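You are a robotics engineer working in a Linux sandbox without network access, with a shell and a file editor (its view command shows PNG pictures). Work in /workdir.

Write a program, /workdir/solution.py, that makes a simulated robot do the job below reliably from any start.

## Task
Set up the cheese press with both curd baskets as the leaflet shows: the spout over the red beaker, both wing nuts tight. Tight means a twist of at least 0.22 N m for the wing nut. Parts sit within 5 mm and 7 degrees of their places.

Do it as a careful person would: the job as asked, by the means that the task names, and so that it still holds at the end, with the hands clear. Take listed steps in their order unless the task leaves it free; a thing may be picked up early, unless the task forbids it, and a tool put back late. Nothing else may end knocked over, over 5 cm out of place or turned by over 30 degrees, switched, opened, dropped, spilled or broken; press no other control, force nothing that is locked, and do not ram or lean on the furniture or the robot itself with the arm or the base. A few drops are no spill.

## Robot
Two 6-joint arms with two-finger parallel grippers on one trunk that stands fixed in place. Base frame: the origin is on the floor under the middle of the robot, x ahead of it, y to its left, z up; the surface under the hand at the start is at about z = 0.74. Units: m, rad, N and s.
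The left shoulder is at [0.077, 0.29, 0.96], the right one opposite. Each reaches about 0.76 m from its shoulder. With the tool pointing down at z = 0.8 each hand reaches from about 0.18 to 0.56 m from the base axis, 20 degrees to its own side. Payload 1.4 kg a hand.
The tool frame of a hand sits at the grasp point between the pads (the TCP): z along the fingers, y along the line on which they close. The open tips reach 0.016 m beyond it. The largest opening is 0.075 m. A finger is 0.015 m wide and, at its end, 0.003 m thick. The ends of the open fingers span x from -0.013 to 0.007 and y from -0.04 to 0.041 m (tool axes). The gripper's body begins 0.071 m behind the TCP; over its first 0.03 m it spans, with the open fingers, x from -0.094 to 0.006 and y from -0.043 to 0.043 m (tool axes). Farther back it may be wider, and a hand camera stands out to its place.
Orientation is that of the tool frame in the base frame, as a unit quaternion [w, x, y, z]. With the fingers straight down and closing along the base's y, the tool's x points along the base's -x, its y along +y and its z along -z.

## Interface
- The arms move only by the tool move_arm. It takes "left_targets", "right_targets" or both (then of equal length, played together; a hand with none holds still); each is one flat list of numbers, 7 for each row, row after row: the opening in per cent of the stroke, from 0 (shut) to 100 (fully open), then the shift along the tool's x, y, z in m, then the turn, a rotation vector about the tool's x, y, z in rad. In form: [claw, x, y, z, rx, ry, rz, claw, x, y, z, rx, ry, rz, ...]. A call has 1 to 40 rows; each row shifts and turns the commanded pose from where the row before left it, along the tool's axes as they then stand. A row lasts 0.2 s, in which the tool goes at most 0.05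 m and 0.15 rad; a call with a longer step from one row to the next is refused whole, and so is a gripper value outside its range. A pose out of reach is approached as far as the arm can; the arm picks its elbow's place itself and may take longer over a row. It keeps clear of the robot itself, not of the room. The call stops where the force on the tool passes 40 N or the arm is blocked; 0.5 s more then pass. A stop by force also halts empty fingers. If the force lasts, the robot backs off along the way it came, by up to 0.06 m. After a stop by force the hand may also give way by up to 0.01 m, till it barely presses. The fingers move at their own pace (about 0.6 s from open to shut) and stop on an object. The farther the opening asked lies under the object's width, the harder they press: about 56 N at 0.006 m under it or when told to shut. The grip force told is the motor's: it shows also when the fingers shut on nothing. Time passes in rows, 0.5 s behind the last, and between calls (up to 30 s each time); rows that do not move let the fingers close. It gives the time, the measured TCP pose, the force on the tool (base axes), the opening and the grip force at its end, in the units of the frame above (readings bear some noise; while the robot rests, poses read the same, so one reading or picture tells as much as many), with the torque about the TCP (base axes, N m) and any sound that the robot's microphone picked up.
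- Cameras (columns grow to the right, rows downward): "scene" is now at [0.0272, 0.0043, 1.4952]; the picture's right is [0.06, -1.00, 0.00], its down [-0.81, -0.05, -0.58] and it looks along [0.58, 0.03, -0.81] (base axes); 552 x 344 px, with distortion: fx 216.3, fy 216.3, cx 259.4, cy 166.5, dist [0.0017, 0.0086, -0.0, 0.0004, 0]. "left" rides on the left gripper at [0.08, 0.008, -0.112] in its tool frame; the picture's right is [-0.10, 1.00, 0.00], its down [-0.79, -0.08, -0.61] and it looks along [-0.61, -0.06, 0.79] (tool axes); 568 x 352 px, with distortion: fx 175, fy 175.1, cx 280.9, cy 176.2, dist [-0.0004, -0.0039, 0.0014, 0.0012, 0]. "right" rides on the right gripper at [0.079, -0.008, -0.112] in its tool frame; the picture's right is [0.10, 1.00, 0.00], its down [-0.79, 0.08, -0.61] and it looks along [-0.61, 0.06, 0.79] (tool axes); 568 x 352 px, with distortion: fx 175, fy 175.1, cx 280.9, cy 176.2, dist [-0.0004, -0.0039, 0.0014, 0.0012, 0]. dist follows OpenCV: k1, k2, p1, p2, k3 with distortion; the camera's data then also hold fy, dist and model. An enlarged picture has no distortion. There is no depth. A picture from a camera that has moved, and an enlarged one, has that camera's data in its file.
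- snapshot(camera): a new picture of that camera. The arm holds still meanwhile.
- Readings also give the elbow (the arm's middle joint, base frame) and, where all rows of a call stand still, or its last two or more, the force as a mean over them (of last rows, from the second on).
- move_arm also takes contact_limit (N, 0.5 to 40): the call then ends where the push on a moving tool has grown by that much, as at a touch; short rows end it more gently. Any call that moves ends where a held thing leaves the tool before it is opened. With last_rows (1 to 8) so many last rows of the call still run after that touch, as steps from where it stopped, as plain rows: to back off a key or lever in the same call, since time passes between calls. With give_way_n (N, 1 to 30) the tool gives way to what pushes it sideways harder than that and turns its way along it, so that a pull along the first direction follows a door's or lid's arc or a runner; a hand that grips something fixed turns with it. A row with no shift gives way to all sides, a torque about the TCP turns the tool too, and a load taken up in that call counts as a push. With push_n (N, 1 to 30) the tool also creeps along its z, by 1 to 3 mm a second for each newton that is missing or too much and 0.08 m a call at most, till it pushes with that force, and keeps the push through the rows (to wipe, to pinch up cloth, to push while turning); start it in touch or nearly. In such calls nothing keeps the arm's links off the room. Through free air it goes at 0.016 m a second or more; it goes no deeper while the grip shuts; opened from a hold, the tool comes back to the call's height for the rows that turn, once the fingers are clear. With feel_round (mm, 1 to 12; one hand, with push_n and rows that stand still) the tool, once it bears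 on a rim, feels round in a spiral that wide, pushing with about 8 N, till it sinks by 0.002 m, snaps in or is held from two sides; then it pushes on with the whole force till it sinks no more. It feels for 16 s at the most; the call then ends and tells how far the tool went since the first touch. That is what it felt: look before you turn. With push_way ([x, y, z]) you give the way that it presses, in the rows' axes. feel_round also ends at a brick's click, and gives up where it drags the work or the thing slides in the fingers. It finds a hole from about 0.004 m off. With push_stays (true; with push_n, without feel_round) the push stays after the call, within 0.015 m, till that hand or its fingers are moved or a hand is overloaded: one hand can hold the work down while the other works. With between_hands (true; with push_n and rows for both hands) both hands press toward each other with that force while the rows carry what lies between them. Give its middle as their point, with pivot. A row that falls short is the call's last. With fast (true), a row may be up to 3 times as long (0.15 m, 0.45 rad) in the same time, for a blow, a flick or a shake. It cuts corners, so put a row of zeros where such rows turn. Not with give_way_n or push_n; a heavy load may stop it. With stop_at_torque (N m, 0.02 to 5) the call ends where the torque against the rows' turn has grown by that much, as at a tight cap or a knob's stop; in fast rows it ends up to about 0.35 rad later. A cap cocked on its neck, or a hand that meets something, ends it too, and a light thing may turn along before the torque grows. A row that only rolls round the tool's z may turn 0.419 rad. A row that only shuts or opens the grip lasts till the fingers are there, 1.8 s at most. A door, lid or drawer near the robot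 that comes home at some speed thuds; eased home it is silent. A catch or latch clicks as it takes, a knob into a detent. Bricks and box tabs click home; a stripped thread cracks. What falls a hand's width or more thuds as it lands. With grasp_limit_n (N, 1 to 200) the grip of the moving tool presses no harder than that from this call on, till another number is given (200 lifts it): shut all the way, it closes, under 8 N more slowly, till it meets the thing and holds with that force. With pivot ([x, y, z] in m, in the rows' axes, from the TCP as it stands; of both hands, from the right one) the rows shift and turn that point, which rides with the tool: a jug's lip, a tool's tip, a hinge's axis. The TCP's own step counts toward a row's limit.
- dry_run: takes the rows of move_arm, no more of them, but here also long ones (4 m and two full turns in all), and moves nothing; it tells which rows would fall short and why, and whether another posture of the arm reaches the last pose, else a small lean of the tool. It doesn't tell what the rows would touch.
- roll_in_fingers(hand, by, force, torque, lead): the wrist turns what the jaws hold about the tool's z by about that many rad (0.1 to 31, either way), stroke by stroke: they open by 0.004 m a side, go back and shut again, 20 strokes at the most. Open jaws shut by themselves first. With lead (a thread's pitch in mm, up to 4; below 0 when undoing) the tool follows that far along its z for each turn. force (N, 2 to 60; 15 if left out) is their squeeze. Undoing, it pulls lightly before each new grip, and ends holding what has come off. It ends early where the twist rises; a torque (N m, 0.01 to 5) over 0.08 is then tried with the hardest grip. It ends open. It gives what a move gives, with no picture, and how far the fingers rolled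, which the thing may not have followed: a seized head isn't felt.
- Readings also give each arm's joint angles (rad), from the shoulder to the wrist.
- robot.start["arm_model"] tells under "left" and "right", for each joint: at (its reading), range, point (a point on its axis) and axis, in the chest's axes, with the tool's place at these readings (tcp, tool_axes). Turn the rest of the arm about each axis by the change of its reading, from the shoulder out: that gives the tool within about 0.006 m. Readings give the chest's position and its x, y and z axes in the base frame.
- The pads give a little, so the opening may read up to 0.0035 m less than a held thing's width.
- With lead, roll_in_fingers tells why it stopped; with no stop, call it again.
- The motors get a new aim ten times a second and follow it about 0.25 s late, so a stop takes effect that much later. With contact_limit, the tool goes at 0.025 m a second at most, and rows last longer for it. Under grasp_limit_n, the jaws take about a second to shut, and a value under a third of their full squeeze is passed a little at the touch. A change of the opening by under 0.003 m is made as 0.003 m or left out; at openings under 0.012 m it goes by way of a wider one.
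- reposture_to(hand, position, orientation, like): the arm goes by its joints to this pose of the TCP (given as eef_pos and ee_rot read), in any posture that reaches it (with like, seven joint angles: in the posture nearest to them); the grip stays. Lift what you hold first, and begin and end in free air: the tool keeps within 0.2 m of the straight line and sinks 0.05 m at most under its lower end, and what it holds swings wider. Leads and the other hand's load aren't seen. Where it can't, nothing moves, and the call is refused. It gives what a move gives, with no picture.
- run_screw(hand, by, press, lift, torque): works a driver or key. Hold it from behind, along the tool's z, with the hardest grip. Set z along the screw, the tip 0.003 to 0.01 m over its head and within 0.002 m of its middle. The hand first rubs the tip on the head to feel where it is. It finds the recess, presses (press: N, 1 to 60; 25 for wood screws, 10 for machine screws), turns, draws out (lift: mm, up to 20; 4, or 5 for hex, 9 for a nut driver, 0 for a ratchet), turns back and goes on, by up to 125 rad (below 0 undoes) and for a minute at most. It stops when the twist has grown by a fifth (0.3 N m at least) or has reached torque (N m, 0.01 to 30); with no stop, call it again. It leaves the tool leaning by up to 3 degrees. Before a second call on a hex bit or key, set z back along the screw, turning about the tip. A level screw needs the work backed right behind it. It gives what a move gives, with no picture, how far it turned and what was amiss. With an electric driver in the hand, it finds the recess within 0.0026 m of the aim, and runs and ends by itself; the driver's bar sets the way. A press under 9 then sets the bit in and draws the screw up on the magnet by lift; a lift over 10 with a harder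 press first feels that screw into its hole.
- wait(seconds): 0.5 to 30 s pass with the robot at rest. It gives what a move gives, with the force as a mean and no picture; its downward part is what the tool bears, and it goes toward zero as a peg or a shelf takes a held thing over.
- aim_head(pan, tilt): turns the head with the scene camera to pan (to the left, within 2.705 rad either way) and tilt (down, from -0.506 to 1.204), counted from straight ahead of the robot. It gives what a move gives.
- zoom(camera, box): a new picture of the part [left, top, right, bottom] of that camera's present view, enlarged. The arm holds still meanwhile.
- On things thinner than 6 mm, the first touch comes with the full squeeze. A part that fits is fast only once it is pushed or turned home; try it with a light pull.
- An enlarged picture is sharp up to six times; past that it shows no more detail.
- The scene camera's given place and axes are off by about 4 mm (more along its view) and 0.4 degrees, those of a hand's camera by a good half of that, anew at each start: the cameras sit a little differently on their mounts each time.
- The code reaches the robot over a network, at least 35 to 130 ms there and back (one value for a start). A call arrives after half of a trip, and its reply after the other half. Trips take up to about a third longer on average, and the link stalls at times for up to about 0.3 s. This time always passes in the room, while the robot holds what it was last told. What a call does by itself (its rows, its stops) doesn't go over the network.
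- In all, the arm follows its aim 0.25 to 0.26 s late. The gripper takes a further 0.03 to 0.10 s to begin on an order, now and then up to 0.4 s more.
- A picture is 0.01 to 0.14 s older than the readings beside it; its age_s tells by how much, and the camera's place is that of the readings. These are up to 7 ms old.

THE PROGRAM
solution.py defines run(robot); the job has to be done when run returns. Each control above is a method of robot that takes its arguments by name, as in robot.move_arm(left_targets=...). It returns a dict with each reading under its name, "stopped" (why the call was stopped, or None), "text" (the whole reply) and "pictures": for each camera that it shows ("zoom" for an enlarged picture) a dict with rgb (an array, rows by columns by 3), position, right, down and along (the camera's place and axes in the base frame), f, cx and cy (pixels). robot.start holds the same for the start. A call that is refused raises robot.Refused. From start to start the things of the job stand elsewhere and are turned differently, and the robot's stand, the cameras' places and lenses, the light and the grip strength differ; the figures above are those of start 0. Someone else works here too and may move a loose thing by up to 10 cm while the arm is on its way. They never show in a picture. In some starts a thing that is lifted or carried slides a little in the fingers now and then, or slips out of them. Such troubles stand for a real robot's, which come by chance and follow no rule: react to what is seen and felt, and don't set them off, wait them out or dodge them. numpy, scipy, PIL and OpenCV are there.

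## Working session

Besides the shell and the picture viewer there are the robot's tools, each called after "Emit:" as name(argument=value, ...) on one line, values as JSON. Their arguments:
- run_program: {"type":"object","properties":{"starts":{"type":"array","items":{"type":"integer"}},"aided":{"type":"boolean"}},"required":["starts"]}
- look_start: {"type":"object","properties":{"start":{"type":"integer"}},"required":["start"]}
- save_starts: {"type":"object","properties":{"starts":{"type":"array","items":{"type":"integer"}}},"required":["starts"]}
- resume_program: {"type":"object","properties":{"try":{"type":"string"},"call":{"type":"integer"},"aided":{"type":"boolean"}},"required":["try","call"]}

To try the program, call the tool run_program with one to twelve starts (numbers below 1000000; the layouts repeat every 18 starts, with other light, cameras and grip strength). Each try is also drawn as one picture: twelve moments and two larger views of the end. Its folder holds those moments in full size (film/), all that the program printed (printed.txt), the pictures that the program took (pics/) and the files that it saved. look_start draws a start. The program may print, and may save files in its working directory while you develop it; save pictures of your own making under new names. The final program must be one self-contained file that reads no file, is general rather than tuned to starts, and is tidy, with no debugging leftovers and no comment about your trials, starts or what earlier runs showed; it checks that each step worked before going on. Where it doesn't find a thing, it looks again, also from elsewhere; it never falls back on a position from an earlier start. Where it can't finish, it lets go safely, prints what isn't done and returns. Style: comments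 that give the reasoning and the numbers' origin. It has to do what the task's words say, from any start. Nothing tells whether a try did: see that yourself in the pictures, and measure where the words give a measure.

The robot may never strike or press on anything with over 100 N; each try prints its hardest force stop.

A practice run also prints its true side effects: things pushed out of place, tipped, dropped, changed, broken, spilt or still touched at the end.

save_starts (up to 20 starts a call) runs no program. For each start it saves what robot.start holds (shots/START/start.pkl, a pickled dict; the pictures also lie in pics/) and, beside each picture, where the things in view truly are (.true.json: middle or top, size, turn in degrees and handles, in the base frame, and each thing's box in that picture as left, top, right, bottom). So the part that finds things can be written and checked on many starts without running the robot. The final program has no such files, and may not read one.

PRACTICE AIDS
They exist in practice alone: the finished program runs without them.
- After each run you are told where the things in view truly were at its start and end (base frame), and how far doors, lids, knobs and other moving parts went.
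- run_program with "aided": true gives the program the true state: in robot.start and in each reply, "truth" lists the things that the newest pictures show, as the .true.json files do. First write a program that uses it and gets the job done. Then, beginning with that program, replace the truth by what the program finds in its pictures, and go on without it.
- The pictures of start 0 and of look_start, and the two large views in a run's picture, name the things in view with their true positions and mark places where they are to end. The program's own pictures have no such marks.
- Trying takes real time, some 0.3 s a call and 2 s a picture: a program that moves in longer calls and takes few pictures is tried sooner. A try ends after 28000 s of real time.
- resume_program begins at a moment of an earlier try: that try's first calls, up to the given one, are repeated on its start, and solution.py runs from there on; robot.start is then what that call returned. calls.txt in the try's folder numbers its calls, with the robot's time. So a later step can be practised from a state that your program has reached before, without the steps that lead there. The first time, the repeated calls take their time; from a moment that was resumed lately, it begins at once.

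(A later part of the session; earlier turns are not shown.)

```bash
cd /workdir; cat src/s2_shapes.py; cat dev/t64.py; cat tools/both.sh; cat dev/t17.py
```

```text
# ---------------------------------------------------------------------------- shapes
# A part is a list of tubes and prisms.  Each gives the edges that a camera would see, tells
# which points it hides from an eye, and how far points are from it.

SKIN = 0.3 * MM     # a shape is shrunk by this much when hiding, so that its own edges show


def shares(span, spacing, least):
    """Evenly spread shares of a span, about the spacing apart."""
    count = max(least, int(span / spacing))
    return (np.arange(count) + 0.5) / count


class Tube:
    """An upright tube, or a cylinder if inner is 0.  Sizes are given in mm."""

    def __init__(self, outer, inner, low, high, at=(0, 0), shows='top mouth foot sides'):
        self.outer, self.inner, self.low, self.high = np.multiply([outer, inner, low, high], MM)
        self.at = np.array([*at, 0]) * MM
        self.shows = shows

    def edges(self, eye, spacing):
        angle = 2 * np.pi * shares(2 * np.pi * self.outer, spacing, 16)
        out = np.stack([np.cos(angle), np.sin(angle), 0 * angle], 1)
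        circles = (('top', self.outer, self.high), ('mouth', self.inner, self.high),
                   ('foot', self.outer, self.low), ('throat', self.inner, self.low))
        edges = [(self.at + radius * out + [0, 0, z], out[:, [1, 0, 2]] * [-1, 1, 0])
                 for name, radius, z in circles if radius and name in self.shows]
        if 'sides' in self.shows:
            x, y, _ = eye - self.at
            z = self.low + (self.high - self.low) * shares(self.high - self.low, spacing, 2)
            for side in (-1, 1):
                graze = np.arctan2(y, x) + side * np.arccos(min(1, self.outer / np.hypot(x, y)))
                foot = self.at + self.outer * np.array([np.cos(graze), np.sin(graze), 0])
                edges.append((foot + np.outer(z, [0, 0, 1]), np.tile([0, 0, 1.], (len(z), 1))))
        return edges

    def hides(self, points, eye):
        start, ray = points - self.at, eye - points
        climb = np.where(np.abs(ray[:, 2]) < 1e-9, 1e-9, ray[:, 2])
        ends = (np.array([[self.low + SKIN], [self.high - SKIN]]) - start[:, 2]) / climb
        run = (ray[:, :2] ** 2).sum(1) + 1e-12
        nearest = -(start[:, :2] * ray[:, :2]).sum(1) / run
        miss = (start[:, :2] ** 2).sum(1) - nearest ** 2 * run

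        def half_chord(radius):
            return np.sqrt(np.maximum(radius ** 2 - miss, 0) / run)

        wall = half_chord(self.outer - SKIN)
        enter = np.maximum(np.maximum(ends.min(0), nearest - wall), 0)
        leave = np.minimum(np.minimum(ends.max(0), nearest + wall), 1)
        bore = half_chord(self.inner + SKIN) if self.inner else 0
        return (leave > enter) & ((enter < nearest - bore) | (leave > nearest + bore))

    def distance(self, points):
        radius = length(points[:, :2] - self.at[:2])
        across = np.maximum(radius - self.outer, self.inner - radius if self.inner else -1)
        along = np.maximum(points[:, 2] - self.high, self.low - points[:, 2])
        return (np.hypot(np.maximum(across, 0), np.maximum(along, 0))
                + np.minimum(np.maximum(across, along), 0))


class Thread(Tube):
    """A threaded rod.  Seen level, its outline is a saw blade, of the given radius on average.

    Seen from 17 degrees higher or more, the crests close up, and they stand out by 0.34 mm.
    """

    def edges(self, eye, spacing):
        edges = []
        for points, tangents in super().edges(eye, spacing):
            steep = ((eye - points)[:, 2:] / length((eye - points)[:, None, :2]) / 0.31) ** 4
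            outward = (points - self.at) * [1, 1, 0] / self.outer
            edges.append((points + 0.34 * MM * steep / (1 + steep) * outward, tangents))
        return edges


class Prism:
    """A convex outline swept along an axis from low to high.  Sizes are given in mm."""

    def __init__(self, outline, low, high, axis=Z, shows=True):
        outline, n = np.array(outline, float), len(outline)
        corners = np.concatenate([np.insert(outline, axis, end, 1) for end in (low, high)]) * MM
        self.faces = np.unique(ConvexHull(corners).equations.round(9), axis=0)
        self.lines = [(corners[a], corners[b] - corners[a]) for i in range(n * shows)
                      for a, b in ((i, (i + 1) % n), (n + i, n + (i + 1) % n), (i, n + i))]
        self.corners = corners

    def edges(self, eye, spacing):
        edges = []
        for start, run in self.lines:
            points = start + np.outer(shares(length(run), spacing, 1), run)
            edges.append((points, np.tile(run / length(run), (len(points), 1))))
        return edges

    def hides(self, points, eye):
        height = points @ self.faces[:, :3].T + self.faces[:, 3] + SKIN
        climb = (eye - points) @ self.faces[:, :3].T
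        crossing = -height / np.where(np.abs(climb) < 1e-12, 1e-12, climb)
        enter = np.where(climb < 0, crossing, 0).max(1).clip(0)
        return enter < np.where(climb >= 0, crossing, 1).min(1).clip(None, 1)

    def distance(self, points):
        return (points @ self.faces[:, :3].T + self.faces[:, 3]).max(1)


def box(x0, x1, y0, y1, z0, z1, **options):
    return Prism([(x0, y0), (x1, y0), (x1, y1), (x0, y1)], z0, z1, **options)


class Model:
    """The shapes of one kind of part, with a ball round them all for quick tests.

    rough (mm) is how far its edges may lie off the true ones.
    """

    def __init__(self, name, shapes, mass=0.0, rough=0.15):
        self.name, self.shapes, self.mass, self.rough = name, shapes, mass, rough * MM
        hull = np.concatenate([shape.corners if isinstance(shape, Prism) else shape.at + [
            (shape.outer * np.cos(angle), shape.outer * np.sin(angle), z)
            for angle in np.arange(16) * np.pi / 8 for z in (shape.low, shape.high)]
            for shape in shapes])
        self.hull = hull
        self.round = all(isinstance(shape, Tube) for shape in shapes)
        self.middle = (hull.min(0) + hull.max(0)) / 2
        self.radius = length(hull - self.middle).max()
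        self.height = hull[:, 2].max()
        points = RANDOM.uniform(hull.min(0), hull.max(0), (5000, 3))
        self.solid = points[self.distance(points) < 0][:400]
        self.inside, self.core = self.solid[:80], self.solid.mean(0)

    def outline(self, eye, f):
        """Points on the edges that the part itself leaves in view, their tangents and edges.

        They lie about 6 pixels apart in a picture of focal length f.
        """
        spacing = max(6 * self.distance(eye[None])[0] / f, 0.7 * MM)
        edges = [edge for shape in self.shapes for edge in shape.edges(eye, spacing)]
        points, tangents = (np.concatenate(column) for column in zip(*edges))
        number = np.repeat(np.arange(len(edges)), [len(edge[0]) for edge in edges])
        seen = ~self.hides(points, eye)
        return points[seen], tangents[seen], number[seen]

    def hides(self, points, eye):
        return np.any([shape.hides(points, eye) for shape in self.shapes], 0)

    def distance(self, points):
        return np.min([shape.distance(points) for shape in self.shapes], 0)


# Each part's origin lies under its middle.  The press has its rods along x and the beaker's
# ring toward -y; the tray has its spout toward -y; the nut has its wings along x.
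ROD_X, ROD_TOP, RING_Y, PLINTH, PEDESTAL = 88, 223, -82.7, 22, 58
WING = [(8.2, 1.4), (12, 2.1), (21.9, 11.1), (21.9, 19.9), (18.1, 23), (12.9, 21), (6.9, 11.4)]
PRESS = Model('press', [
    box(-112, 112, -118, 70, 4, PLINTH),
    Tube(56, 0, PLINTH, PEDESTAL),
    Tube(27, 23, PLINTH, 24.2, at=(0, RING_Y), shows='top mouth'),
    *[Tube(3.8, 0, PLINTH, 63, at=(x, y), shows='sides') for x in (-42.7, 42.7)
      for y in (-42.7, 42.7)],
    *[Thread(3.66, 0, 30, ROD_TOP - 1.5, at=(x, 0), shows='sides') for x in (-ROD_X, ROD_X)],
    *[Tube(3, 0, ROD_TOP - 1.5, ROD_TOP, at=(x, 0), shows='top')
      for x in (-ROD_X, ROD_X)]])
BEAKER = Model('beaker', [Tube(22, 18.9, 1, 32), Tube(21, 0, 0, 3, shows='')], 0.03)
SPOUT = [box(-6.2, 6.2, -75.8, -54, 1.2, 4),    # its floor and its two walls
         *[box(x - 1.4, x + 1.4, -75.8, -54, 1.2, 11.7) for x in (-7.55, 7.55)]]
NOTCH_CHEEKS = [box(x - 0.05, x + 0.05, -54.6, -50.7, 4, 18) for x in (-6.2, 6.2)]
TRAY = Model('tray', [Tube(55, 52.4, 1.6, 18, shows='top mouth foot'),
                      Tube(53, 0, 0, 4, shows=''), *SPOUT, *NOTCH_CHEEKS], 0.1)
PLATE = Model('drip plate', [Tube(55, 52.4, 8.5, 25, shows='top mouth foot'),
                             Tube(53, 0, 7, 11, shows=''), Tube(26, 23, 0, 7, shows='')], 0.12)
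BASKET = Model('basket', [Tube(48, 45.4, 50.4, 52, shows='top'),
                          Tube(48, 43.9, 1.4, 50.4, shows='mouth foot sides'),
                          Tube(44, 0, 0, 28, shows='top')], 0.25)
FOLLOWER = Model('follower', [Tube(42.5, 0, 2, 11, shows='top foot'),
                              Tube(22, 0, 0, 30.5, shows=''), Tube(22, 0, 11, 12, shows='foot'),
                              Tube(20.4, 0, 30.5, 32, shows='top')], 0.06)
BAR = Model('bar', [box(-108, 108, -17, 17, 0, 18),
                    *[Tube(4.7, 0, 17, 18, at=(x, 0), shows='top')
                      for x in (-ROD_X, ROD_X)]], 0.08)
WASHER = Model('washer', [Tube(12, 4.5, 0, 2, shows='top mouth')])
NUT = Model('wing nut', [Tube(8.35, 4.2, 0, 11.1),
                         *[Prism(np.multiply(WING, [side, 1]), -1.85, 1.85, axis=Y)
                           for side in (-1, 1)]])
# All that will stand on the pedestal in the end.
STACK = Model('stack', [Tube(55, 0, PEDESTAL, 186), box(-108, 108, -17, 17, 186, 204)])
RAILS = (25, 72)
BOARD = Model('parts board', [box(-22, 22, -95, 95, 0, 8),
                              *[box(-20, 20, y - 4.2, y + 4.2, 8, 16) for y in RAILS]], rough=0.5)
LEAFLET = Model('leaflet', [Prism([(-140, 0), (53, 0), (0, 265)], -210, 210, axis=X)], rough=3)
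# The grey plate with the shoulders' two posts, in the base frame above the table's height.
# The middle of its front edge serves as a landmark.
CHASSIS = Model('chassis', [box(-400, 162.5, -432, 432, 56, 120, shows=False),
                            *[Tube(45, 0, 120, 220, at=(60, y), shows='') for y in (-300, 300)],
                            box(162.3, 162.5, -200, 200, 119.8, 120)], rough=1)


import sys
from data import *
from PIL import Image
def spout(f):
    _,o,s=f.residuals(f.pose,3);k=f.edges>2
    return (s*np.exp(-.5*(o/f.blur)**2))[k].mean() if k.any() else np.nan,k.sum()
RUNS=['035_start%d'%i for i in(0,3,4,6,10,11,13,14,17)]+['031_start%d'%i for i in(2,7,8)]+['030_start1']+PATHS
_t=Search.trial
def trial(s,th,kind,pic,pose):
    r=_t(s,th,kind,pic,pose)
    if r[3] and th.model is TRAY: s.trials.append((r[0],r[3].score,s.camera.pose()@r[3].pose,*spout(r[3])))
    return r
Search.trial=trial
half=int(sys.argv[1]);out=[]
for p in RUNS[half::2]:
    r,w=load(p) if p.endswith('pkl') else load_run(p);s=Search(w,w.scene,3);s.trials=[]
    for th in list(w.missing)[:5]: s.find(th,KINDS[th.model])
    T=[true_pose(t)[1] for t in r.d['truth'] if NAMES[t['name']] is TRAY][0]
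    ok=lambda P:length(gap(T,P)[:3])<.02 and length(gap(T,P)[3:])<.06
    g=[t for t in s.trials if ok(t[2])];b=[t for t in s.trials if not ok(t[2]) and t[1]>.4 and t[4]>5]
    f=lambda ts:'%.2f/%d'%max((t[3],t[4]) for t in ts) if ts else '-'
    out.append(p.split('start')[1].split('/')[0]+':'+f(g)+'|'+f(b))
print('search real|phantom',' '.join(out))
R=[]
for v in [v for v in pickle.load(open('/workdir/dev/tray_fits.pkl','rb')) if v['score']>.5][half::2]:
    pic=Picture(None,np.array(Image.open(v['file']).convert('RGB')),v['f'],v['centre']);row=[v['cam']=='scene']
    for y in (0,8,70):
        T=v['pose']@spin(Z,y*DEG);o=TRAY.outline(inverse(T)[:3,3],pic.f);ok=pic.inside(pic.project(carry(T,o[0])))
        f=Fit(pic,T,np.diag(sigmas(.5,.5,.5,1.5)**2),[p[ok][::ok.sum()//500+1] for p in o],TRAY.rough);row+=[*spout(f),f.score]
    R.append(row)
R=np.array(R)
for sc in(0,1):
    q=R[R[:,0]==sc];print('scene' if sc else 'hand',len(q),'real',np.nanpercentile(q[:,1],[0,5,20,50]).round(2),'n',np.percentile(q[:,2],[0,50]),'8deg',np.nanpercentile(q[:,4],[50,90,100]).round(2),'70deg',np.nanpercentile(q[:,7],[50,90,100]).round(2))
#!/bin/bash
# both.sh script "args A" "args B"
cd /workdir; export OMP_NUM_THREADS=1 OPENBLAS_NUM_THREADS=1
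timeout 570 python $1 $2 > /tmp/a.txt 2>&1 &
timeout 570 python $1 $3 > /tmp/b.txt 2>&1
wait; cat /tmp/a.txt /tmp/b.txt
from data import *
import os,time,sys,resource
RUNS=['035_start%d'%i for i in(0,3,4,6,10,11,13,14,17)]+['031_start%d'%i for i in(2,7,8)]+['030_start1']+PATHS
_t=Search.trial
def trial(s,th,kind,pic,pose):
    r=_t(s,th,kind,pic,pose)
    if r[3]: s.trials.append((r[0],r[1],s.camera.pose()@r[3].pose,th.model))
    return r
Search.trial=trial
for k in sys.argv[1:]:
    p=RUNS[int(k)];r,w=load(p) if p.endswith('pkl') else load_run(p);t0=time.time();s=Search(w,w.scene,3);out=[];name=p.split('start')[1].split('/')[0]
    for th in list(w.missing)[:int(os.environ.get('N',99))]:
        s.trials=[];m=th.model;t1=time.time();left=s.find(th,KINDS[th.model]);T=[true_pose(t)[1] for t in r.d['truth'] if NAMES[t['name']] is m];err=''
        def wrong(P):
            if not T: return ''
            g=min([gap(x,P) for x in T],key=lambda g:length(g[:3]));a=0 if m.round else wrapped(length(g[3:]),np.pi if m in(BAR,NUT) else 2*np.pi)
            return f'E{length(g[:3])*1e3:.0f}/{a/DEG:.0f}' if length(g[:3])>(.04 if m is LEAFLET else .02) or abs(a)>.12 else ''
        own=[t for t in s.trials if t[3] is m];good=[t for t in own if not wrong(t[2])];bad=[t for t in own if wrong(t[2])];riv=[t for t in s.trials if t[3] is not m]
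        def f(ts):
            if not ts: return '-'
            t=max(ts,key=lambda t:t[0]);return f'{t[0]*100:.0f}'+'p'*bool(t[1])
        out.append(m.name[:3]+f(good)+'/'+f(bad)+(str([round(t[0]*100) for t in riv]) if riv else '')+('!MISS%d'%len(left) if th in w.missing else wrong(th.pose()))+(f'({time.time()-t1:.0f}s)' if time.time()-t1>4 else ''))
    print(name,' '.join(out),'%.0fs'%(time.time()-t0),resource.getrusage(0).ru_maxrss//1024,flush=True)
    cv2.imwrite(f'/tmp/tint{name}.png',PALETTE[s.tints[1]]//(2-s.table[...,None]))
```

```bash
cd /workdir; cat src/s9_job.py | sed -n 1,330p
```

```text
# ---------------------------------------------------------------------------- finding the parts

def parked(arm):
    return np.array([1.5 * arm.sign, 0, -0.1, -0.3, 0, 0])


class Surveyor(World):
    """Finds the parts and the arms' errors."""

    def park(self, arm):
        """Swings the arm out to its side, where it hides nothing on the table."""
        if travel_cost(arm.joints, parked(arm)) > 0.03:
            self.travel(arm, parked(arm))

    def unfold(self):
        """Raises both hands straight up, then parks them, before anything has been seen."""
        for arm in self.arms:
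            raised = arm.joints - [0, 0.5, 0, 0, 0, 0]
            with suppress(Trouble):     # a planned route then has to do it
                for goal in (raised, np.r_[parked(arm)[0], raised[1:]], parked(arm)):
                    arm.follow(np.linspace(arm.aim(), goal, 20)[1:], 40 * MM)

    def viewpoints(self, arm, points, distance, room, leans=(-0.3, 0.8), count=600):
        """Random postures in which the arm's camera looks at a point from about that far."""
        bearing = np.arctan2(*(points - arm.foot[:3, 3]).T[1::-1])
        tools = (spin(Z, bearing + RANDOM.normal(0, 0.6, count))
                 @ spin(Y, -RANDOM.uniform(*leans, count)) @ DOWN
                 @ spin(Z, RANDOM.normal(0, 0.6, count)))
        # The point is to lie in the picture's upper half, which the hand does not fill.
        sight = RANDOM.normal([0, -0.3, 1], [0.25, 0.15, 0], (count, 3))
        sight *= (distance * RANDOM.uniform(0.8, 1.25, count) / length(sight))[:, None]
        tools[:, :3, 3] = points - (tools @ arm.camera.local @ shift(sight))[:, :3, 3]
        joints = arm.solve(tools)
        joints = joints[leeway(joints) > 0.08]
        return joints[self.room(arm, joints, arm.opening) > room][:40] if len(joints) else []

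    def calibrate(self, arm):
        """Learns the arm's errors by looking at the press from where they show most."""
        def worth(joints):
            effort = 1 + travel_cost(arm.joints, joints)
            with arm.as_if_at(joints):
                doubt = self.belief.doubt(arm.camera, self.press).diagonal()
                seen = self.outline(arm.camera, self.press)[1]
            return np.sqrt(doubt[:3].sum() + 0.04 * doubt[3:].sum()) * seen ** 2 / effort

        self.park(self.other(arm))
        views = 0
        for _ in range(12):
            choices = self.viewpoints(arm, carry(self.press.pose(), [0, 0, 0.08]), 0.32,
                                      0.049 if views < 2 else 0.035)
            if len(choices):
                self.travel(arm, max(choices, key=worth))
                views += self.sees(arm.camera, self.press)
            if views == 6:
                return
        raise Trouble(f'the {arm.side} hand does not see the press')

    def search(self, camera, zoom):
        """Finds missing things in their order till one fails; returns where that one might be."""
        view = Search(self, camera, zoom)
        for thing in sorted(self.missing, key=lambda thing: list(KINDS).index(thing.model)):
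            leads = view.find(thing, KINDS[thing.model])
            if thing in self.missing and thing.last is not None and thing.model in TOPPLED:
                leads += view.find(thing, TOPPLED[thing.model])
            if thing in self.missing and thing.model is LEAFLET:
                self.missing.remove(thing)      # it stands beyond the parts and is not needed
            elif thing in self.missing:
                return thing, leads
        return None, []

    def in_sight(self, arm, joints, points, distance):
        """How well the hand's camera would see each point: 1 if from near by and above."""
        with arm.as_if_at(joints):
            eye, pixels = arm.camera.pose()[:3, 3], arm.camera.pixels(points)
            seen = np.all((pixels > 30) & (pixels < arm.camera.size - 30), 1)
            seen[seen] = ~self.hidden(points[seen], eye, arms=[arm])
        away = length(eye - points)
        return seen * np.minimum(1, distance / away) * np.sqrt(abs(eye[2] - points[:, 2]) / away)

    def visit(self, points, distance, weights=1):
        """Takes a hand to where it sees the points best, by their weights; returns its camera."""
        def worth(view):
            # The calibration has few views with the tool leaning toward the shoulder.
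            inward = view[1][1:4].sum() > 0.3
            return weights @ self.in_sight(*view, points, distance) * (1 - 0.3 * inward)

        weights = weights * np.ones(len(points))
        targets = RANDOM.choice(points, 600, p=weights / weights.sum())
        views = [(arm, joints) for arm, farther in product(self.arms, (1, 1.5))
                 for joints in self.viewpoints(arm, targets, farther * distance, 0.03, (-0.7, 1))]
        if not views:
            raise Trouble('neither hand gets a view')
        arm, joints = max(views, key=worth)
        self.park(self.other(arm))
        self.travel(arm, joints)
        return arm.camera

    def match(self, camera, thing, parent, poses, *doubts):
        """Looks for a missing thing near each of these poses; True if it is found."""
        if parent:
            self.look(camera, [parent])
        thing.put(parent, poses[0], np.zeros((6, 6)))
        thing.loosen(thing.doubts(*doubts))
        # More than the usual score is asked for, as the parts have like edges.
        if self.suppose(camera, thing, thing.local @ inverse(poses[0]) @ poses,
                        least=FOUND + 0.15, share=0.2):
            self.regain(thing)
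        return thing in self.things

    def seek(self, thing, parent, poses, *doubts):
        """The same with a hand, which is first brought near."""
        points = np.concatenate(carry(poses, thing.model.hull))
        points = points[::len(points) // 500 + 1]
        camera = self.visit(points, 0.17 + length(points - points.mean(0)).max())
        return self.match(camera, thing, parent, poses, *doubts)

    def make_sure(self, thing):
        """A second look at a thing that has just been found, from near by."""
        if thing in self.things:
            last = thing.last
            self.lose(thing)
            thing.last = last
            self.seek(thing, None, thing.pose()[None], 6, 3, 3, 6)
        return thing in self.things

    def locate(self, thing, sights):
        """Places a small part where three lines of sight to its tint meet, however it lies."""
        eyes, leads = np.swapaxes(sights, 0, 1)
        rays = (leads - eyes) / length(leads - eyes)[:, None]
        places = np.concatenate(leads + np.multiply.outer(np.arange(-30, 31) * MM, rays))
        misses = length(np.cross(places[:, None] - eyes, rays))
        votes = np.exp(-(misses / (8 * MM)) ** 2).sum(1)
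        votes *= self.clearance(places[:, None], 0, self.things) > 2 * MM
        if votes.max() > 2.5:
            foot = places[votes.argmax()] - thing.model.core
            thing.put(None, shift(foot.clip([-1, -1, TABLE], None)), np.zeros((6, 6)))
            self.regain(thing)
            thing.vague = True

    def peek(self, thing, leads):
        """Looks for the thing with the hands, first where the scene camera does not see."""
        grid = np.stack(np.meshgrid(np.arange(0.13, 0.75, 0.025), np.arange(-0.6, 0.75, 0.025),
                                    TABLE + 5 * MM), -1).reshape(-1, 3)
        grid = grid[self.clearance(grid[:, None], 0, self.things[1:]) > 0.01]
        chances = 0.02 + self.hidden(grid, self.scene.pose()[:3, 3])
        sights = [(self.scene.pose()[:3, 3], lead) for lead in leads[:3]]
        for view in range(10):
            weights = chances * (1 + 10 * sum(length(grid - lead) < 0.09 for lead in leads))
            camera = self.visit(grid, 0.3, weights)
            chances *= 1 - 0.9 * (self.in_sight(camera.arm, camera.arm.joints, grid, 0.3) > 0.6)
            missed = list(self.missing)
            fresh = self.search(camera, 2)[1][:3]
            leads, sights = leads + fresh[:1], sights + [(camera.pose()[:3, 3], at) for at in fresh]
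            for found in missed:
                self.make_sure(found)
            if thing in self.missing and thing.model is NUT and view > 2 and sights:
                self.locate(thing, sights)
            if thing in self.things:
                return
        raise Trouble(f'a {thing.model.name} is not found')

    def landings(self, thing, centre):
        """Poses in which a fallen part may rest on others, within four pitches of the centre.

        At each place it takes the tilt that brings its middle lowest.  Returns them with the
        doubts that each of them leaves.
        """
        model, cell = thing.model, np.clip(thing.model.radius / 12, 1 * MM, 4 * MM)
        across, pitch = np.arange(-50, 51) * cell, 4.5 * cell
        grid = np.stack(np.meshgrid(across, across, 0, indexing='ij'), -1) + [*centre[:2], 0]
        tops = np.max([level * (self.clearance(grid + [0, 0, level], 0, self.things[1:]) < cell / 2)
                       for level in TABLE + np.arange(0, 0.21, 0.75 * cell)], 0).clip(TABLE)
        tilts = [(0, 0, 0, a, b, 0) for a, b in product(np.arange(-50, 51, 5) * DEG, repeat=2)
                 if np.hypot(a, b) < 51 * DEG]
        turns = nudge(tilts) @ spin(Z, heading(thing.last))
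        points, poses = carry(turns, np.concatenate([model.solid, model.hull])), []
        for place in np.array(list(product(range(-4, 5), repeat=2))) * pitch:
            if length(place) < 4.2 * pitch:
                cells = np.rint((points[..., :2] + place) / cell).astype(int) + 50
                heights = (tops[cells[..., 0], cells[..., 1]] - points[..., 2]).max(1)
                best = np.argmin(heights + turns[:, 2, :3] @ model.middle)
                poses.append(shift([*centre[:2] + place, heights[best]]) @ turns[best])
        return np.array(poses), 2 * cell / MM, cell / MM, 5, 15

    def trace(self, thing, leads):
        """Looks round where a part was last and round its leads; it may lie askew on another."""
        for centre in (thing.last[:3, 3], *leads[:3]):
            self.match(self.scene, thing, None, *self.landings(thing, centre))
            if self.make_sure(thing):
                return
        for _ in range(0 if KINDS[thing.model].small else 2):
            self.seek(thing, None, *self.landings(thing, thing.last[:3, 3]))
            if self.make_sure(thing):
                return

    def survey(self, fallen=None):
        """Finds all that is missing; the part that was handled last may have fallen."""
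        while self.missing:
            for arm in self.arms:
                self.park(arm)
            # From one view alone, a part that rests on another may pass for one on the table.
            doubtful = fallen in self.missing and fallen.model is not NUT
            thing, leads = self.search(self.scene, 3)
            if doubtful and thing is None and not self.make_sure(fallen):
                thing = fallen
            if thing and thing.last is not None:
                thing.put(None, thing.last, np.zeros((6, 6)))
                thing.loosen(thing.rests(3, 5))
                if thing is not fallen and self.outline(self.scene, thing)[1] < 0.5:
                    self.regain(thing)      # it was not seen because another part lies on it
                elif thing.model is not NUT:
                    self.trace(thing, leads)
            if thing in self.missing:
                self.peek(thing, leads)


# ---------------------------------------------------------------------------- carrying

CAUTIONS = (1, 0.6, 0.3, 0)     # if no grasp has the usual room, one with less has to do
# A part that lies deep in the fingers is let go this far short, as the fingertips land first.
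SHORT = (3 * MM, 10 * MM)


class Seat:
    """Where a kind of part is to go: a pose on the base, which is the press or the table.

    The part has a close fit from entry (mm) above it, and is let go at drop above it.  It rests
    on the part in another seat, and inside that can only be play off its middle.  rods are those
    that it goes down on.
    """

    def __init__(self, model, base, place, entry=3, on=None, play=None, drop=0, rods=(), burden=0,
                 **freedom):
        self.model, self.base, self.place, self.on, self.play = model, base, place, on, play
        self.entry, self.drop, self.rods, self.burden = entry * MM, drop * MM, rods, burden
        self.freedom = dict(freedom, hover=max(entry - drop + 18, 30) * MM)
        self.part = None
        # What it rests on leaves a follower or the plate no play; a rod centres its part anyway.
        self.slack = (8 if rods else 3.5 if play and play < 1 else 2.3) * MM

    def guides(self):
        return [guide for guide in (self.on and self.on.part, self.base) if guide]

    def pose(self):
        place = self.place.copy()
        if self.play:
            off = (inverse(self.base.pose()) @ self.on.part.pose())[:2, 3]
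            place[:2, 3] = off * max(0, 1 - self.play * MM / (length(off) + 1e-9))
        return self.base.pose() @ place

    def station(self, world, thing, caution):
        station = Station(world, thing, rise(self.drop) @ self.pose(), self.burden,
                          caution=caution, **self.freedom)
        station.seat = self
        return station

    def arrival(self, world, arm):
        """The turn with which the held part best arrives, as it has come to lie in the fingers."""
        pinch, grasp = arm.way.pinch, arm.way.roll @ inverse(arm.held.local)
        for short, caution in product(SHORT, CAUTIONS):
            cost, tool = best_tools(world, arm, arm.held, rise(self.drop + short) @ self.pose(),
                                    pinch.turns @ grasp, pinch.opening, caution=caution,
                                    **self.freedom)
            if cost[0] < np.inf:
                return tool[0] @ inverse(grasp)
        raise Trouble(f'the {self.model.name} has slid too far in the fingers')

    def holds(self, thing):
        """Whether the part sits here, well within the task's 5 mm and 7 degrees."""
        off = inverse(self.base.pose() @ self.place) @ thing.pose()
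        askew = abs(heading(off)) if self.model is TRAY else 0
        if self.model is NUT:   # it goes on down its thread
            off[2, 3] = max(off[2, 3], 0)
        return (length(off[:2, 3]) < self.slack and abs(off[2, 3]) < 3 * MM
                and max(tilt(off), askew) < 5 * DEG)


# Aims (mm) for a part that catches: along the camera's sight, where it judges worst, and across.
RETRIES = [(0, 0), (1.2, 0), (-1.2, 0), (0, 0), (2.4, 0), (-2.4, 0), (0, 1.2), (0, -1.2)]
# In the hand's pictures, a washer or a nut that is on its rod seems 0.6 mm nearer than the rod.
ROD_RETRIES = [(-0.6 - along, across) for along, across in RETRIES]


class Porter(Surveyor):
    """Takes parts from place to place."""

    def spots(self, thing, count):
        """Seats on free table, between the thing and the places where parts have stood.

        A nut or a toppled beaker is let go up to 25 degrees off upright, as they right themselves
        from 45.  They may also lie, but a nut then rolls onto one wing, which is a poor hold.
        """
        model, others = thing.model, [other for other in self.things if other is not thing]
        corners = self.ground[RANDOM.integers(len(self.ground), size=(20 * count, 4))]
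        corners[:, 0] = here = thing.pose()[:3, 3]
        places = np.einsum('ni,nij->nj', RANDOM.dirichlet([2, 1, 1, 1], len(corners)), corners)
        poses = spin(Z, RANDOM.uniform(-np.pi, np.pi, len(places)))
        tumbler = model is NUT or model is BEAKER and thing.lies()
        if tumbler:
            poses[::3] = poses[::3] @ spin(X, np.pi / 2)
        poses[:, :3, 3] = places * [1, 1, 0]
        poses = rise(TABLE - carry(poses, model.hull)[..., 2].min(1)) @ poses
        shares = np.linspace(0, 1, 4)[:, None, None]
        points = (model.middle + shares * (model.hull - model.middle)).reshape(-1, 3)
        free = self.clearance(carry(poses, points), 0, others) > 0.025
        free &= places[:, 0] > 0.21     # the table ends under the shoulder plate's edge
        return [Seat(model, self.table, rise(-TABLE) @ pose,
                     burden=5 * length(pose[:3, 3] - here) + 4 * tilt(pose),
                     tips=(0, -13, 13, -25, 25) if tumbler and tilt(pose) < 1 else (0,))
                for pose in poses[free][:count]]

    def station(self, thing, caution=1):
        """Where the thing is now, with no more than this caution."""
        for caution in CAUTIONS[CAUTIONS.index(caution):]:
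            station = Station(self, thing, thing.level(), caution=caution)
            if station.least() < np.inf:
                break
        return station

    def rough_way(self, thing):
        """A rough grasp on a small part, if it has clearly more room than any proper one.

        It also serves for a part whose pose is not known, or where proper ones keep failing.
        """
        if thing.model not in ROUGH or thing.parent is self.press:
            return None
        stuck = thing.vague or self.troubles > 2 and RANDOM.random() < 0.4
        for caution, less in zip(CAUTIONS, (*CAUTIONS[1:], 0)):
            if not stuck and Station(self, thing, thing.level(), caution=less).least() < np.inf:
                return None
```

```bash
cd /workdir; cat src/s9_job.py | sed -n 330,770p
```

```text
                return None
            station = Station(self, thing, thing.level(rough=True), 0, ROUGH, caution=caution)
            if station.least() < np.inf:
                return Carry(station, station)
        return None

    def plan(self, parts, seat, ghosts=()):
        """Which of the parts to take, how, and whither: to the seat, or first to a spot.

        With ghosts it goes to a spot, from which it can go on when they have become real.
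        A nut that lies is better stood up first, for a deeper grasp at any lean; one that has
        rolled is held too poorly to go far.  A rough grasp only serves to put the part away.
        """
        ways = [self.rough_way(thing) for thing in parts]
        if all(ways):
            return parts[0], ways[0], None
        parts = [thing for thing, way in zip(parts, ways) if not way]
        for caution, count in zip((1, *CAUTIONS), (0, 40, 80, 120, 200)):
            choices = []
            for thing in parts:
                start = self.station(thing, caution)
                with self.imagining(ghosts):
                    *spots, end = [place.station(self, thing, caution)
                                   for place in (*self.spots(thing, count), seat)]
                toll = np.inf if ghosts or abs(thing.roll()) > 8 * DEG else 6 * thing.lies()
                choices.append((*next_station(start, spots, end, toll), thing, start))
            cost, station, thing, start = min(choices, key=lambda choice: choice[0])
            if cost < (np.inf if count else 2.5 * HAND_OVER):
                return thing, Carry(start, station), station.seat
        self.suspect = thing    # it may not be quite where it is thought to be
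        raise Trouble(f'neither arm can bring the {seat.model.name} to its place')

    def move(self, thing, way, seat):
        self.suspect = thing
        self.pick_up(thing, way)
        if seat:
            self.set_down(way.arm, seat)
        else:
            self.put_away(way.arm)

    def pick_up(self, thing, way):
        arm, name, rough = way.arm, thing.model.name, way.pinch.rough
        sideways = toppled(thing, thing.pose())

        def tool(height):
            pose = thing.level(rough)
            return pose @ rise(height) @ way.tool if sideways else aloft(pose @ way.tool, height)

        self.park(self.other(arm))
        arm.opening = way.pinch.opening
        self.travel(arm, tool(HOVER))
        arm.way, lean = way, tilt(tool(0))
        for height, share in ((HOVER, 0), (0.022, 0.5)):
            arm.settle(tool(height), within=2 * MM)
            there = thing.vague or self.confirms(arm, thing, share) or rough
            # If the part proves to be tilted, the grasp would tilt the hand with it.
            if not there or abs(tilt(tool(0)) - lean) > 8 * DEG:
                raise Trouble(f'the {name} is not where it was')
        arm.settle(tool(0 if sideways else 0.018), within=1 * MM)
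        floor = -5 * MM if way.pinch.scrapes or thing.lies() else 0
        if not sideways and arm.lower(tool(floor), stride=5 * MM) + floor > 3 * MM:
            raise Trouble(f'the fingers met something on their way round the {name}')
        arm.grip(0, grasp_limit_n=way.pinch.force)
        if not way.pinch.fits(arm.width):
            raise Trouble(f'the fingers missed the {name}')
        thing.put(arm, thing.level(rough) if rough else thing.pose(), thing.doubts(1.5, 1.5, 3, 3))
        way.roll = spin(Z, thing.roll())
        arm.held = thing
        arm.glide(aloft(arm.pose(), HOVER))
        self.look(arm.camera, [thing])

    def watch(self, arm, seat, cameras):
        """Looks at the held part together with what it has to fit."""
        thing, guides = arm.held, seat.guides()
        thing.loosen(thing.doubts(0.3, 0.3, 0.5, 0.3))
        for guide in guides:    # the press creeps when it is touched
            guide.loosen(guide.doubts(0.2, 0.05, 0.05, 0.1))
        tips = [carry(self.press.pose(), [x * MM, 0, (ROD_TOP + 8) * MM]) for x in seat.rods]
        views = [tip + 0.03 * np.r_[np.eye(3), -np.eye(3)] for tip in tips] or [np.concatenate(
            [carry(pose, thing.model.hull) for pose in (thing.pose(), seat.pose())])]
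        if seat.rods and self.scene in cameras:
            self.look(self.scene, [self.press])
        scores = [self.look(camera, [thing] + guides, view) for camera in cameras for view in views]
        seen = np.any([[(score or 0) > FOUND for score in row] for row in scores], 0)
        if not seen[0]:
            raise Trouble(f'the {thing.model.name} is not seen in the hand')
        return seen[1:].any()

    def set_down(self, arm, seat):
        """Lines the held part up over its seat, lowers it, and lets go once it is seen there."""
        thing, turn = arm.held, seat.arrival(self, arm)

        def tool(height, aside=(0, 0)):
            grasp = arm.way.roll @ inverse(thing.local)
            return shift([*aside, height]) @ seat.pose() @ turn @ grasp

        self.travel(arm, tool(seat.entry + 0.022))
        if seat.base is self.table:     # nothing has to fit here, so it only feels for the top
            arm.settle(tool(0.02), thing.local[:3, 3], within=2 * MM)
            # If spot after spot seems taken, it is the part that hangs lower than was thought.
            if arm.lower(tool(-0.01), thing.local[:3, 3]) > 0.025 + 4 * MM * self.troubles:
                raise Trouble('that spot on the table is not free')
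            return self.let_go(arm, seat, turn)
        arm.settle(tool(seat.entry + 0.02), thing.local[:3, 3], within=1.5 * MM)
        if not self.watch(arm, seat, [arm.camera, self.scene]):
            raise Trouble('the press is not where it was')
        for along, across in ROD_RETRIES if len(seat.rods) == 1 else RETRIES:
            arm.settle(tool(seat.entry + 0.008), thing.local[:3, 3], within=1 * MM)
            self.watch(arm, seat, [arm.camera, self.scene])
            sight = thing.pose()[:3, 3] - arm.camera.pose()[:3, 3]
            aside = spin(Z, np.arctan2(sight[1], sight[0]))[:2, :2] @ [along * MM, across * MM]
            point = thing.local[:3, 3]
            arm.settle(tool(seat.entry + 0.004, aside), point, within=0.5 * MM)
            if seat.entry > 0.01 and arm.lower(tool(seat.entry - 5 * MM, aside), point,
                                               stride=1.5 * MM if seat.rods else 3 * MM) > 1 * MM:
                continue
            if seat.rods:
                with suppress(Slip):    # a nut stays behind where it meets the thread
                    arm.lower(tool(seat.drop or -3 * MM), point, guided=True)
            else:   # pressed on, the part would be dragged aside, and with it those below
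                arm.lower(tool(0.5 * MM), point)
            self.watch(arm, seat, [arm.camera])
            off = inverse(seat.pose()) @ thing.pose()
            # A part that is to slide the last bit only has to be well on its rod.
            left = seat.entry - 4 * MM if seat.drop else 3 * MM
            if off[2, 3] < left and length(off[:2, 3]) < max(4 * MM, seat.slack):
                return self.let_go(arm, seat, turn)
        raise Trouble(f'the {thing.model.name} does not go into its place')

    def let_go(self, arm, seat, turn):
        thing = arm.held
        if seat.rods or seat.base is self.table:    # here the hand presses, so it eases off
            with suppress(Slip):
                arm.glide(rise(1 * MM) @ arm.pose())
        pose = thing.pose()
        arm.grip(arm.way.pinch.opening)
        arm.held = None
        if thing.lies():
            pose = rise(seat.pose()[2, 3] - pose[2, 3]) @ pose
        else:
            pose = upright(seat.pose() @ turn if seat.rods else pose, seat.pose()[2, 3])
        doubt = thing.rests(2, 3) if seat.base is self.table else thing.doubts(1.5, 1.5, 1.5, 2)
        if seat.rods:   # it is on the rods within its holes' play, wherever it has pushed them
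            doubt = thing.doubts(0.4, 1, 1, 0.25 if thing.model is BAR else 4)
            self.press.loosen(self.press.rests(1, 0.5))
        thing.put(seat.base, pose, doubt)
        arm.glide(rise(HOVER) @ arm.pose())
        restless, arm.way = thing.lies() or arm.way.pinch.rough, None
        if restless or not any([self.sees(camera, thing) for camera in (arm.camera, self.scene)]):
            if seat.base is not self.table:
                raise Trouble(f'the {thing.model.name} is not seen where it was let go')
            self.park(arm)      # it may have rolled or tipped over, so it is searched for anew
            self.lose(thing)
            self.survey(thing)

    def put_away(self, arm):
        """Sets the held part down on the table, where there is room to take it up again.

        It is set down as it is seen in the fingers; failing that, as it was taken.
        """
        thing, way = arm.held, arm.way
        seen = not way.pinch.rough and way.pinch.fits(arm.width) and self.sees(arm.camera, thing)
        spots = self.spots(thing, 200)
        poses = np.array([spot.pose() for spot in spots])
        room = self.clearance(poses[:, None, :3, 3] + [0, 0, 0.08], 0.04,
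                              [other for other in self.things if other is not thing])
        for grasp in (way.roll @ inverse(thing.local) if seen else way.tool, way.tool):
            tools = rise(SHORT[-1]) @ poses @ way.pinch.turns[:2] @ grasp
            costs = hand_costs(self, arm, tools, way.pinch.opening, thing, HOVER).min(0)
            if costs.min() < np.inf:
                break
        thing.local = inverse(grasp) @ way.roll
        self.set_down(arm, spots[np.argmin(costs + [spot.burden for spot in spots] - 60 * room)])

    def clear_hands(self):
        """Gets both hands empty and parked, from wherever a trouble has left them."""
        for arm in self.arms:
            # A part that has shifted in the fingers is kept, unless it may be a rod that they hold.
            at_press = self.clearance(carry(arm.pose(), PAD)[None], 0, [self.press]) < 12 * MM
            if arm.held and not arm.way.pinch.fits(arm.width) and (arm.width < 2 * MM or at_press):
                self.lose(arm.held)
                arm.held = None
            if arm.way:
                with suppress(Trouble):
                    if not arm.held:
                        arm.grip(arm.way.pinch.opening)
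                    arm.glide(aloft(arm.pose(), HOVER))
            if arm.held:
                self.put_away(arm)
            arm.way = None
        for arm in self.arms:
            self.park(arm)

    def recover(self):
        """Checks on everything that is in view, and searches for what is not where it was."""
        self.clear_hands()
        for thing in self.things[1:]:
            if thing is self.suspect and thing.parent is not self.press:
                self.lose(thing)
            elif (thing is self.suspect or thing.parent is not self.press) and (
                    self.outline(self.scene, thing)[1] > 0.5 and thing.model is not LEAFLET
                    and not self.sees(self.scene, thing)):
                self.lose(thing)
        thing = self.suspect
        for seat in self.seats:     # a part that was lost near its seat may well sit in it
            if (thing in self.missing and seat.model is thing.model and seat.part in (None, thing)
                    and (not seat.on or seat.on.part)
                    and length((thing.last - seat.pose())[:3, 3]) < 0.09):
                turns = np.arange(6 if thing.model is NUT else 1) * np.pi / 6
                self.seek(thing, self.press, seat.pose() @ spin(Z, turns), 2, 4, 4, 10)
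        self.survey(thing)


# ---------------------------------------------------------------------------- the job

REACH = 0.55    # farther from both shoulders than this, a hand cannot swing round a rod
PULL = 0.035    # the press is drawn nearer by this much at most, well within the task's 5 cm


class Job(Porter):

    def __init__(self, robot):
        super().__init__(robot)
        self.press, self.ground = self.missing[0], None
        self.suspect = None     # the part last handled
        self.twists = [0.12]    # what the motors read while a nut runs free
        self.ghosts = [Thing(self.belief, model, np.eye(4)) for model in (PRESS, STACK)]
        self.seats = []

        def seat(model, x, y, z, entry, **options):
            self.seats.append(Seat(model, self.press, shift([x * MM, y * MM, z * MM]), entry,
                                   **options))
            return self.seats[-1]

        # The leaflet's order.  The heights add up from the parts' sizes.
        seat(BEAKER, 0, RING_Y, PLINTH, 24)     # it sinks 5 mm beside the pedestal
        below = seat(TRAY, 0, 0, PEDESTAL, 7)
        for model, z, entry, play in ((BASKET, 62, 14, 3), (FOLLOWER, 90, 24, 0.5),
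                                      (PLATE, 115, 7, 0.3), (BASKET, 126, 14, 3),
                                      (FOLLOWER, 154, 24, 0.5)):
            below = seat(model, 0, 0, z, entry, on=below, play=play)
        self.bar = seat(BAR, 0, 0, 186, 37, rods=(-ROD_X, ROD_X))
        for x in (-ROD_X, ROD_X):   # the fingers reach below a washer, so it slides the last bit
            seat(WASHER, x, 0, 204, 19, on=self.bar, drop=7, rods=[x], tips=(0, -10, 10, -20, 20))
        # A rod's top 11 mm have no thread.
        self.nuts = [seat(NUT, x, 0, 212, 11, on=self.bar, rods=[x], spins=range(0, 180, 15))
                     for x in (-ROD_X, ROD_X)]
        self.undone = [f'the {seat.model.name} is not in place' for seat in self.seats]
        self.undone.append('the wing nuts are not tight')

    def insist(self, step, *arguments):
        """Does a step; after a trouble it sorts things out and begins that step anew."""
        for self.troubles in range(10):
            try:
                if self.troubles:
                    self.recover()
                return step(*arguments)
            except Trouble as trouble:
                print(f'Trouble: {trouble}.')
        raise Trouble('ten tries have failed')

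    def work(self):
        self.unfold()
        self.insist(self.get_ready)
        # The far nut comes first, as the hand passes close over the near rod to turn it.
        self.nuts.sort(key=lambda seat: -seat.pose()[0, 3])
        for seat in self.seats[:-2]:
            for nut in self.all(NUT):
                self.insist(self.make_way, nut)
            if seat is self.bar:
                self.insist(self.draw_near, self.press.pose()[:3, 3].copy())
            self.insist(self.fill, seat)
            self.undone.pop(0)
        # Each nut is run down before the next is tightened, so that the bar comes down level.
        self.insist(self.screw, self.nuts[0], False)
        self.undone.pop(0)
        self.insist(self.screw, self.nuts[1], True)
        self.undone.pop(0)
        for seat in 3 * self.nuts:
            if self.insist(self.screw, seat, True) < 60 * DEG:
                break
        self.undone.pop(0)
        self.inspect()

    def inspect(self):
        """A last look at the beaker and the spout; the stack itself is clamped by now."""
        self.clear_hands()
        for seat in self.seats[:2]:
            seat.part.loosen(seat.part.rests(1, 1))
            score, seat.slack = self.look(self.scene, [seat.part])[0], 5 * MM
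            if score is not None and score < FOUND or not seat.holds(seat.part):
                self.undone.append(f'the {seat.model.name} is not seen in its place')

    def get_ready(self):
        self.look(self.scene, [self.table])
        self.search(self.scene, 3)
        if self.press in self.missing:
            raise Trouble('the press is not found')
        for arm in self.arms:
            self.calibrate(arm)
        self.survey()
        self.ground = np.array([thing.pose()[:3, 3] for thing in self.things
                                if thing.model not in (CHASSIS, LEAFLET)])

    def fill(self, seat):
        """Brings a part to the seat, by way of the table where one grasp will not do."""
        taken = [other.part for other in self.seats if other is not seat]
        for _ in range(5):
            parts = [part for part in self.all(seat.model) if part not in taken]
            there = [part for part in parts if part.parent is self.press]
            if there and seat.holds(there[0]):
                seat.part = there[0]
                return
            if there:   # each new grasp may shift what is below, so less is asked of the next try
                seat.slack = max(seat.slack, min(seat.slack + 1.2 * MM, 4.7 * MM))
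            # The part last handled goes first, as it may have fallen onto another.
            last = [part for part in parts if part is self.suspect]
            self.move(*self.plan(there or last or parts, seat))
        raise Trouble(f'the {seat.model.name} does not stay in its place')

    def pull(self):
        """The arm that is to draw the press nearer, and the shift: none if both rods are near."""
        ways = [min([(arm, (arm.foot - seat.pose())[:3, 3] * [1, 1, 0]) for arm in self.arms],
                    key=lambda way: length(way[1])) for seat in self.nuts]
        arm, way = max(ways, key=lambda way: length(way[1]))
        return arm, way / length(way) * PULL * (length(way) > REACH)

    def make_way(self, nut):
        """Sets a nut aside if the finished stack would shut it in."""
        for ghost in self.ghosts:
            ghost.local = shift(self.pull()[1]) @ self.press.pose()
        with self.imagining(self.ghosts):
            shut_in = Station(self, nut, nut.level()).least() > 2 * HAND_OVER
        if shut_in and (self.station(nut).least() < np.inf or self.rough_way(nut)):
            self.move(*self.plan([nut], self.nuts[0], self.ghosts))

    def draw_near(self, origin):
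        """Pulls the press nearer by a rod, held so low that it slides and does not tip."""
        arm, pull = self.pull()
        if not pull.any() or length(self.press.pose()[:3, 3] - origin) > PULL / 4:
            return
        grips = shift([(x * MM, 0, z * MM) for x in (-ROD_X, ROD_X) for z in (75, 90, 105)])
        tools = (self.press.pose() @ grips[:, None, None]
                 @ spin(Z, np.arange(0, 360, 10) * DEG)[:, None]
                 @ spin(Y, np.array([-60, -67, -74]) * DEG) @ DOWN @ rise(-5 * MM))
        tools = tools.reshape(-1, 4, 4)
        costs = sum(hand_costs(self, arm, poses, 0.03, ignore, 0) for poses, ignore in (
            (tools, None), (tools @ rise(-0.04), None), (shift(pull) @ tools, self.press)))
        if costs.min() == np.inf:
            return
        grip = inverse(self.press.pose()) @ tools[costs.argmin()]
        self.park(self.other(arm))
        arm.opening = 0.03
        self.travel(arm, self.press.pose() @ grip @ rise(-0.04))
        if not self.sees(arm.camera, self.press):
            raise Trouble('the press is not where it was')
        arm.settle(self.press.pose() @ grip, within=1 * MM)
        start = arm.pose()
        try:
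            arm.grip(0, grasp_limit_n=200)
            # The soft arm stretches by a few centimetres before the press follows.
            for share in np.arange(0.15, 2.5, 0.15):
                arm.glide(shift(share * pull) @ start, 3 * MM)
                if (arm.pose() - start)[:3, 3] @ pull > 0.9 * PULL ** 2:
                    break
        finally:
            moved = shift((arm.pose() - start)[:3, 3])
            arm.glide(moved @ start)
            arm.grip(0.03)
            arm.glide(moved @ start @ rise(-0.04))
        # It has turned about the rod by some degrees as it trailed.
        rod = shift([np.sign(grip[0, 3]) * ROD_X * MM, 0, 0])
        turns = rod @ spin(Z, np.arange(-12, 13, 4) * DEG) @ inverse(rod)
        poses = moved @ self.press.pose() @ turns
        self.press.loosen(self.press.rests(4, 2))
        if not (self.suppose(self.scene, self.press, poses) and self.sees(arm.camera, self.press)):
            raise Trouble('the press is not seen after the pull')

    def screw(self, seat, tight):
        """Sets a nut on and turns it down to its washer, or till it is tight; returns how far."""
        self.fill(seat)
        nut, bar = seat.part, self.bar.part
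        self.suspect = nut
        swing = max((Swing(self, arm, nut) for arm in self.arms),
                    key=lambda swing: swing.span - swing.cost / 2)
        arm, total, fast = swing.arm, 0, False
        if swing.span < 90 * DEG:
            raise Trouble('neither hand can swing round the wing nut')

        def height():
            """Finds the wings; returns how far the nut is above its washer.

            Under one nut alone the bar gives way and tilts, so a level bar's height counts too.
            """
            nut.loosen(np.diag(sigmas(0.1, 0.3, 0.1, 10) ** 2))
            bar.loosen(bar.doubts(0.2, 0.15, 0.1, 0.1))
            self.press.loosen(self.press.rests(0.5, 0.3))
            turns = nut.local @ spin(Z, np.arange(6) * np.pi / 6)
            if not self.suppose(arm.camera, nut, turns, [bar, self.press]):
                raise Trouble('the wing nut is not seen on its rod')
            over_bar = inverse(np.array([bar.local, self.bar.place])) @ nut.local
            return over_bar[:, 2, 3].min() - BAR.height - WASHER.height

        self.park(self.other(arm))
        arm.opening = STRADDLE
        self.travel(arm, swing.clear())
        height()
        arm.settle(swing.clear(), within=1.5 * MM)
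        try:
            swing.enter()
            for _ in range(70):     # 7 mm of thread are 35 of the shortest strokes
                above = height()
                if fast and above < 2.5 * MM or not tight and above < 0.5 * MM:
                    return total
                # The stop comes about a millimetre after the washer is touched.
                step = 6 if above < 1 * MM else 25 if above < 2.5 * MM else 180
                turned, fast = swing.stroke(step * DEG, 5 * MM * (above > 5 * MM), self.twists)
                total += turned
            raise Trouble('the wing nut does not come down')
        finally:
            arm.grip(STRADDLE)
            arm.glide(swing.clear())


def run(robot):
    job = Job(robot)
    try:
        job.work()
    except (Trouble, robot.Refused) as trouble:
        print(f'Given up: {trouble}.')
    for _ in range(3):
        with suppress(Trouble, robot.Refused):
            job.clear_hands()
    print('Not done: ' + '; '.join(job.undone) + '.' if job.undone else 'The press is set up.')
```

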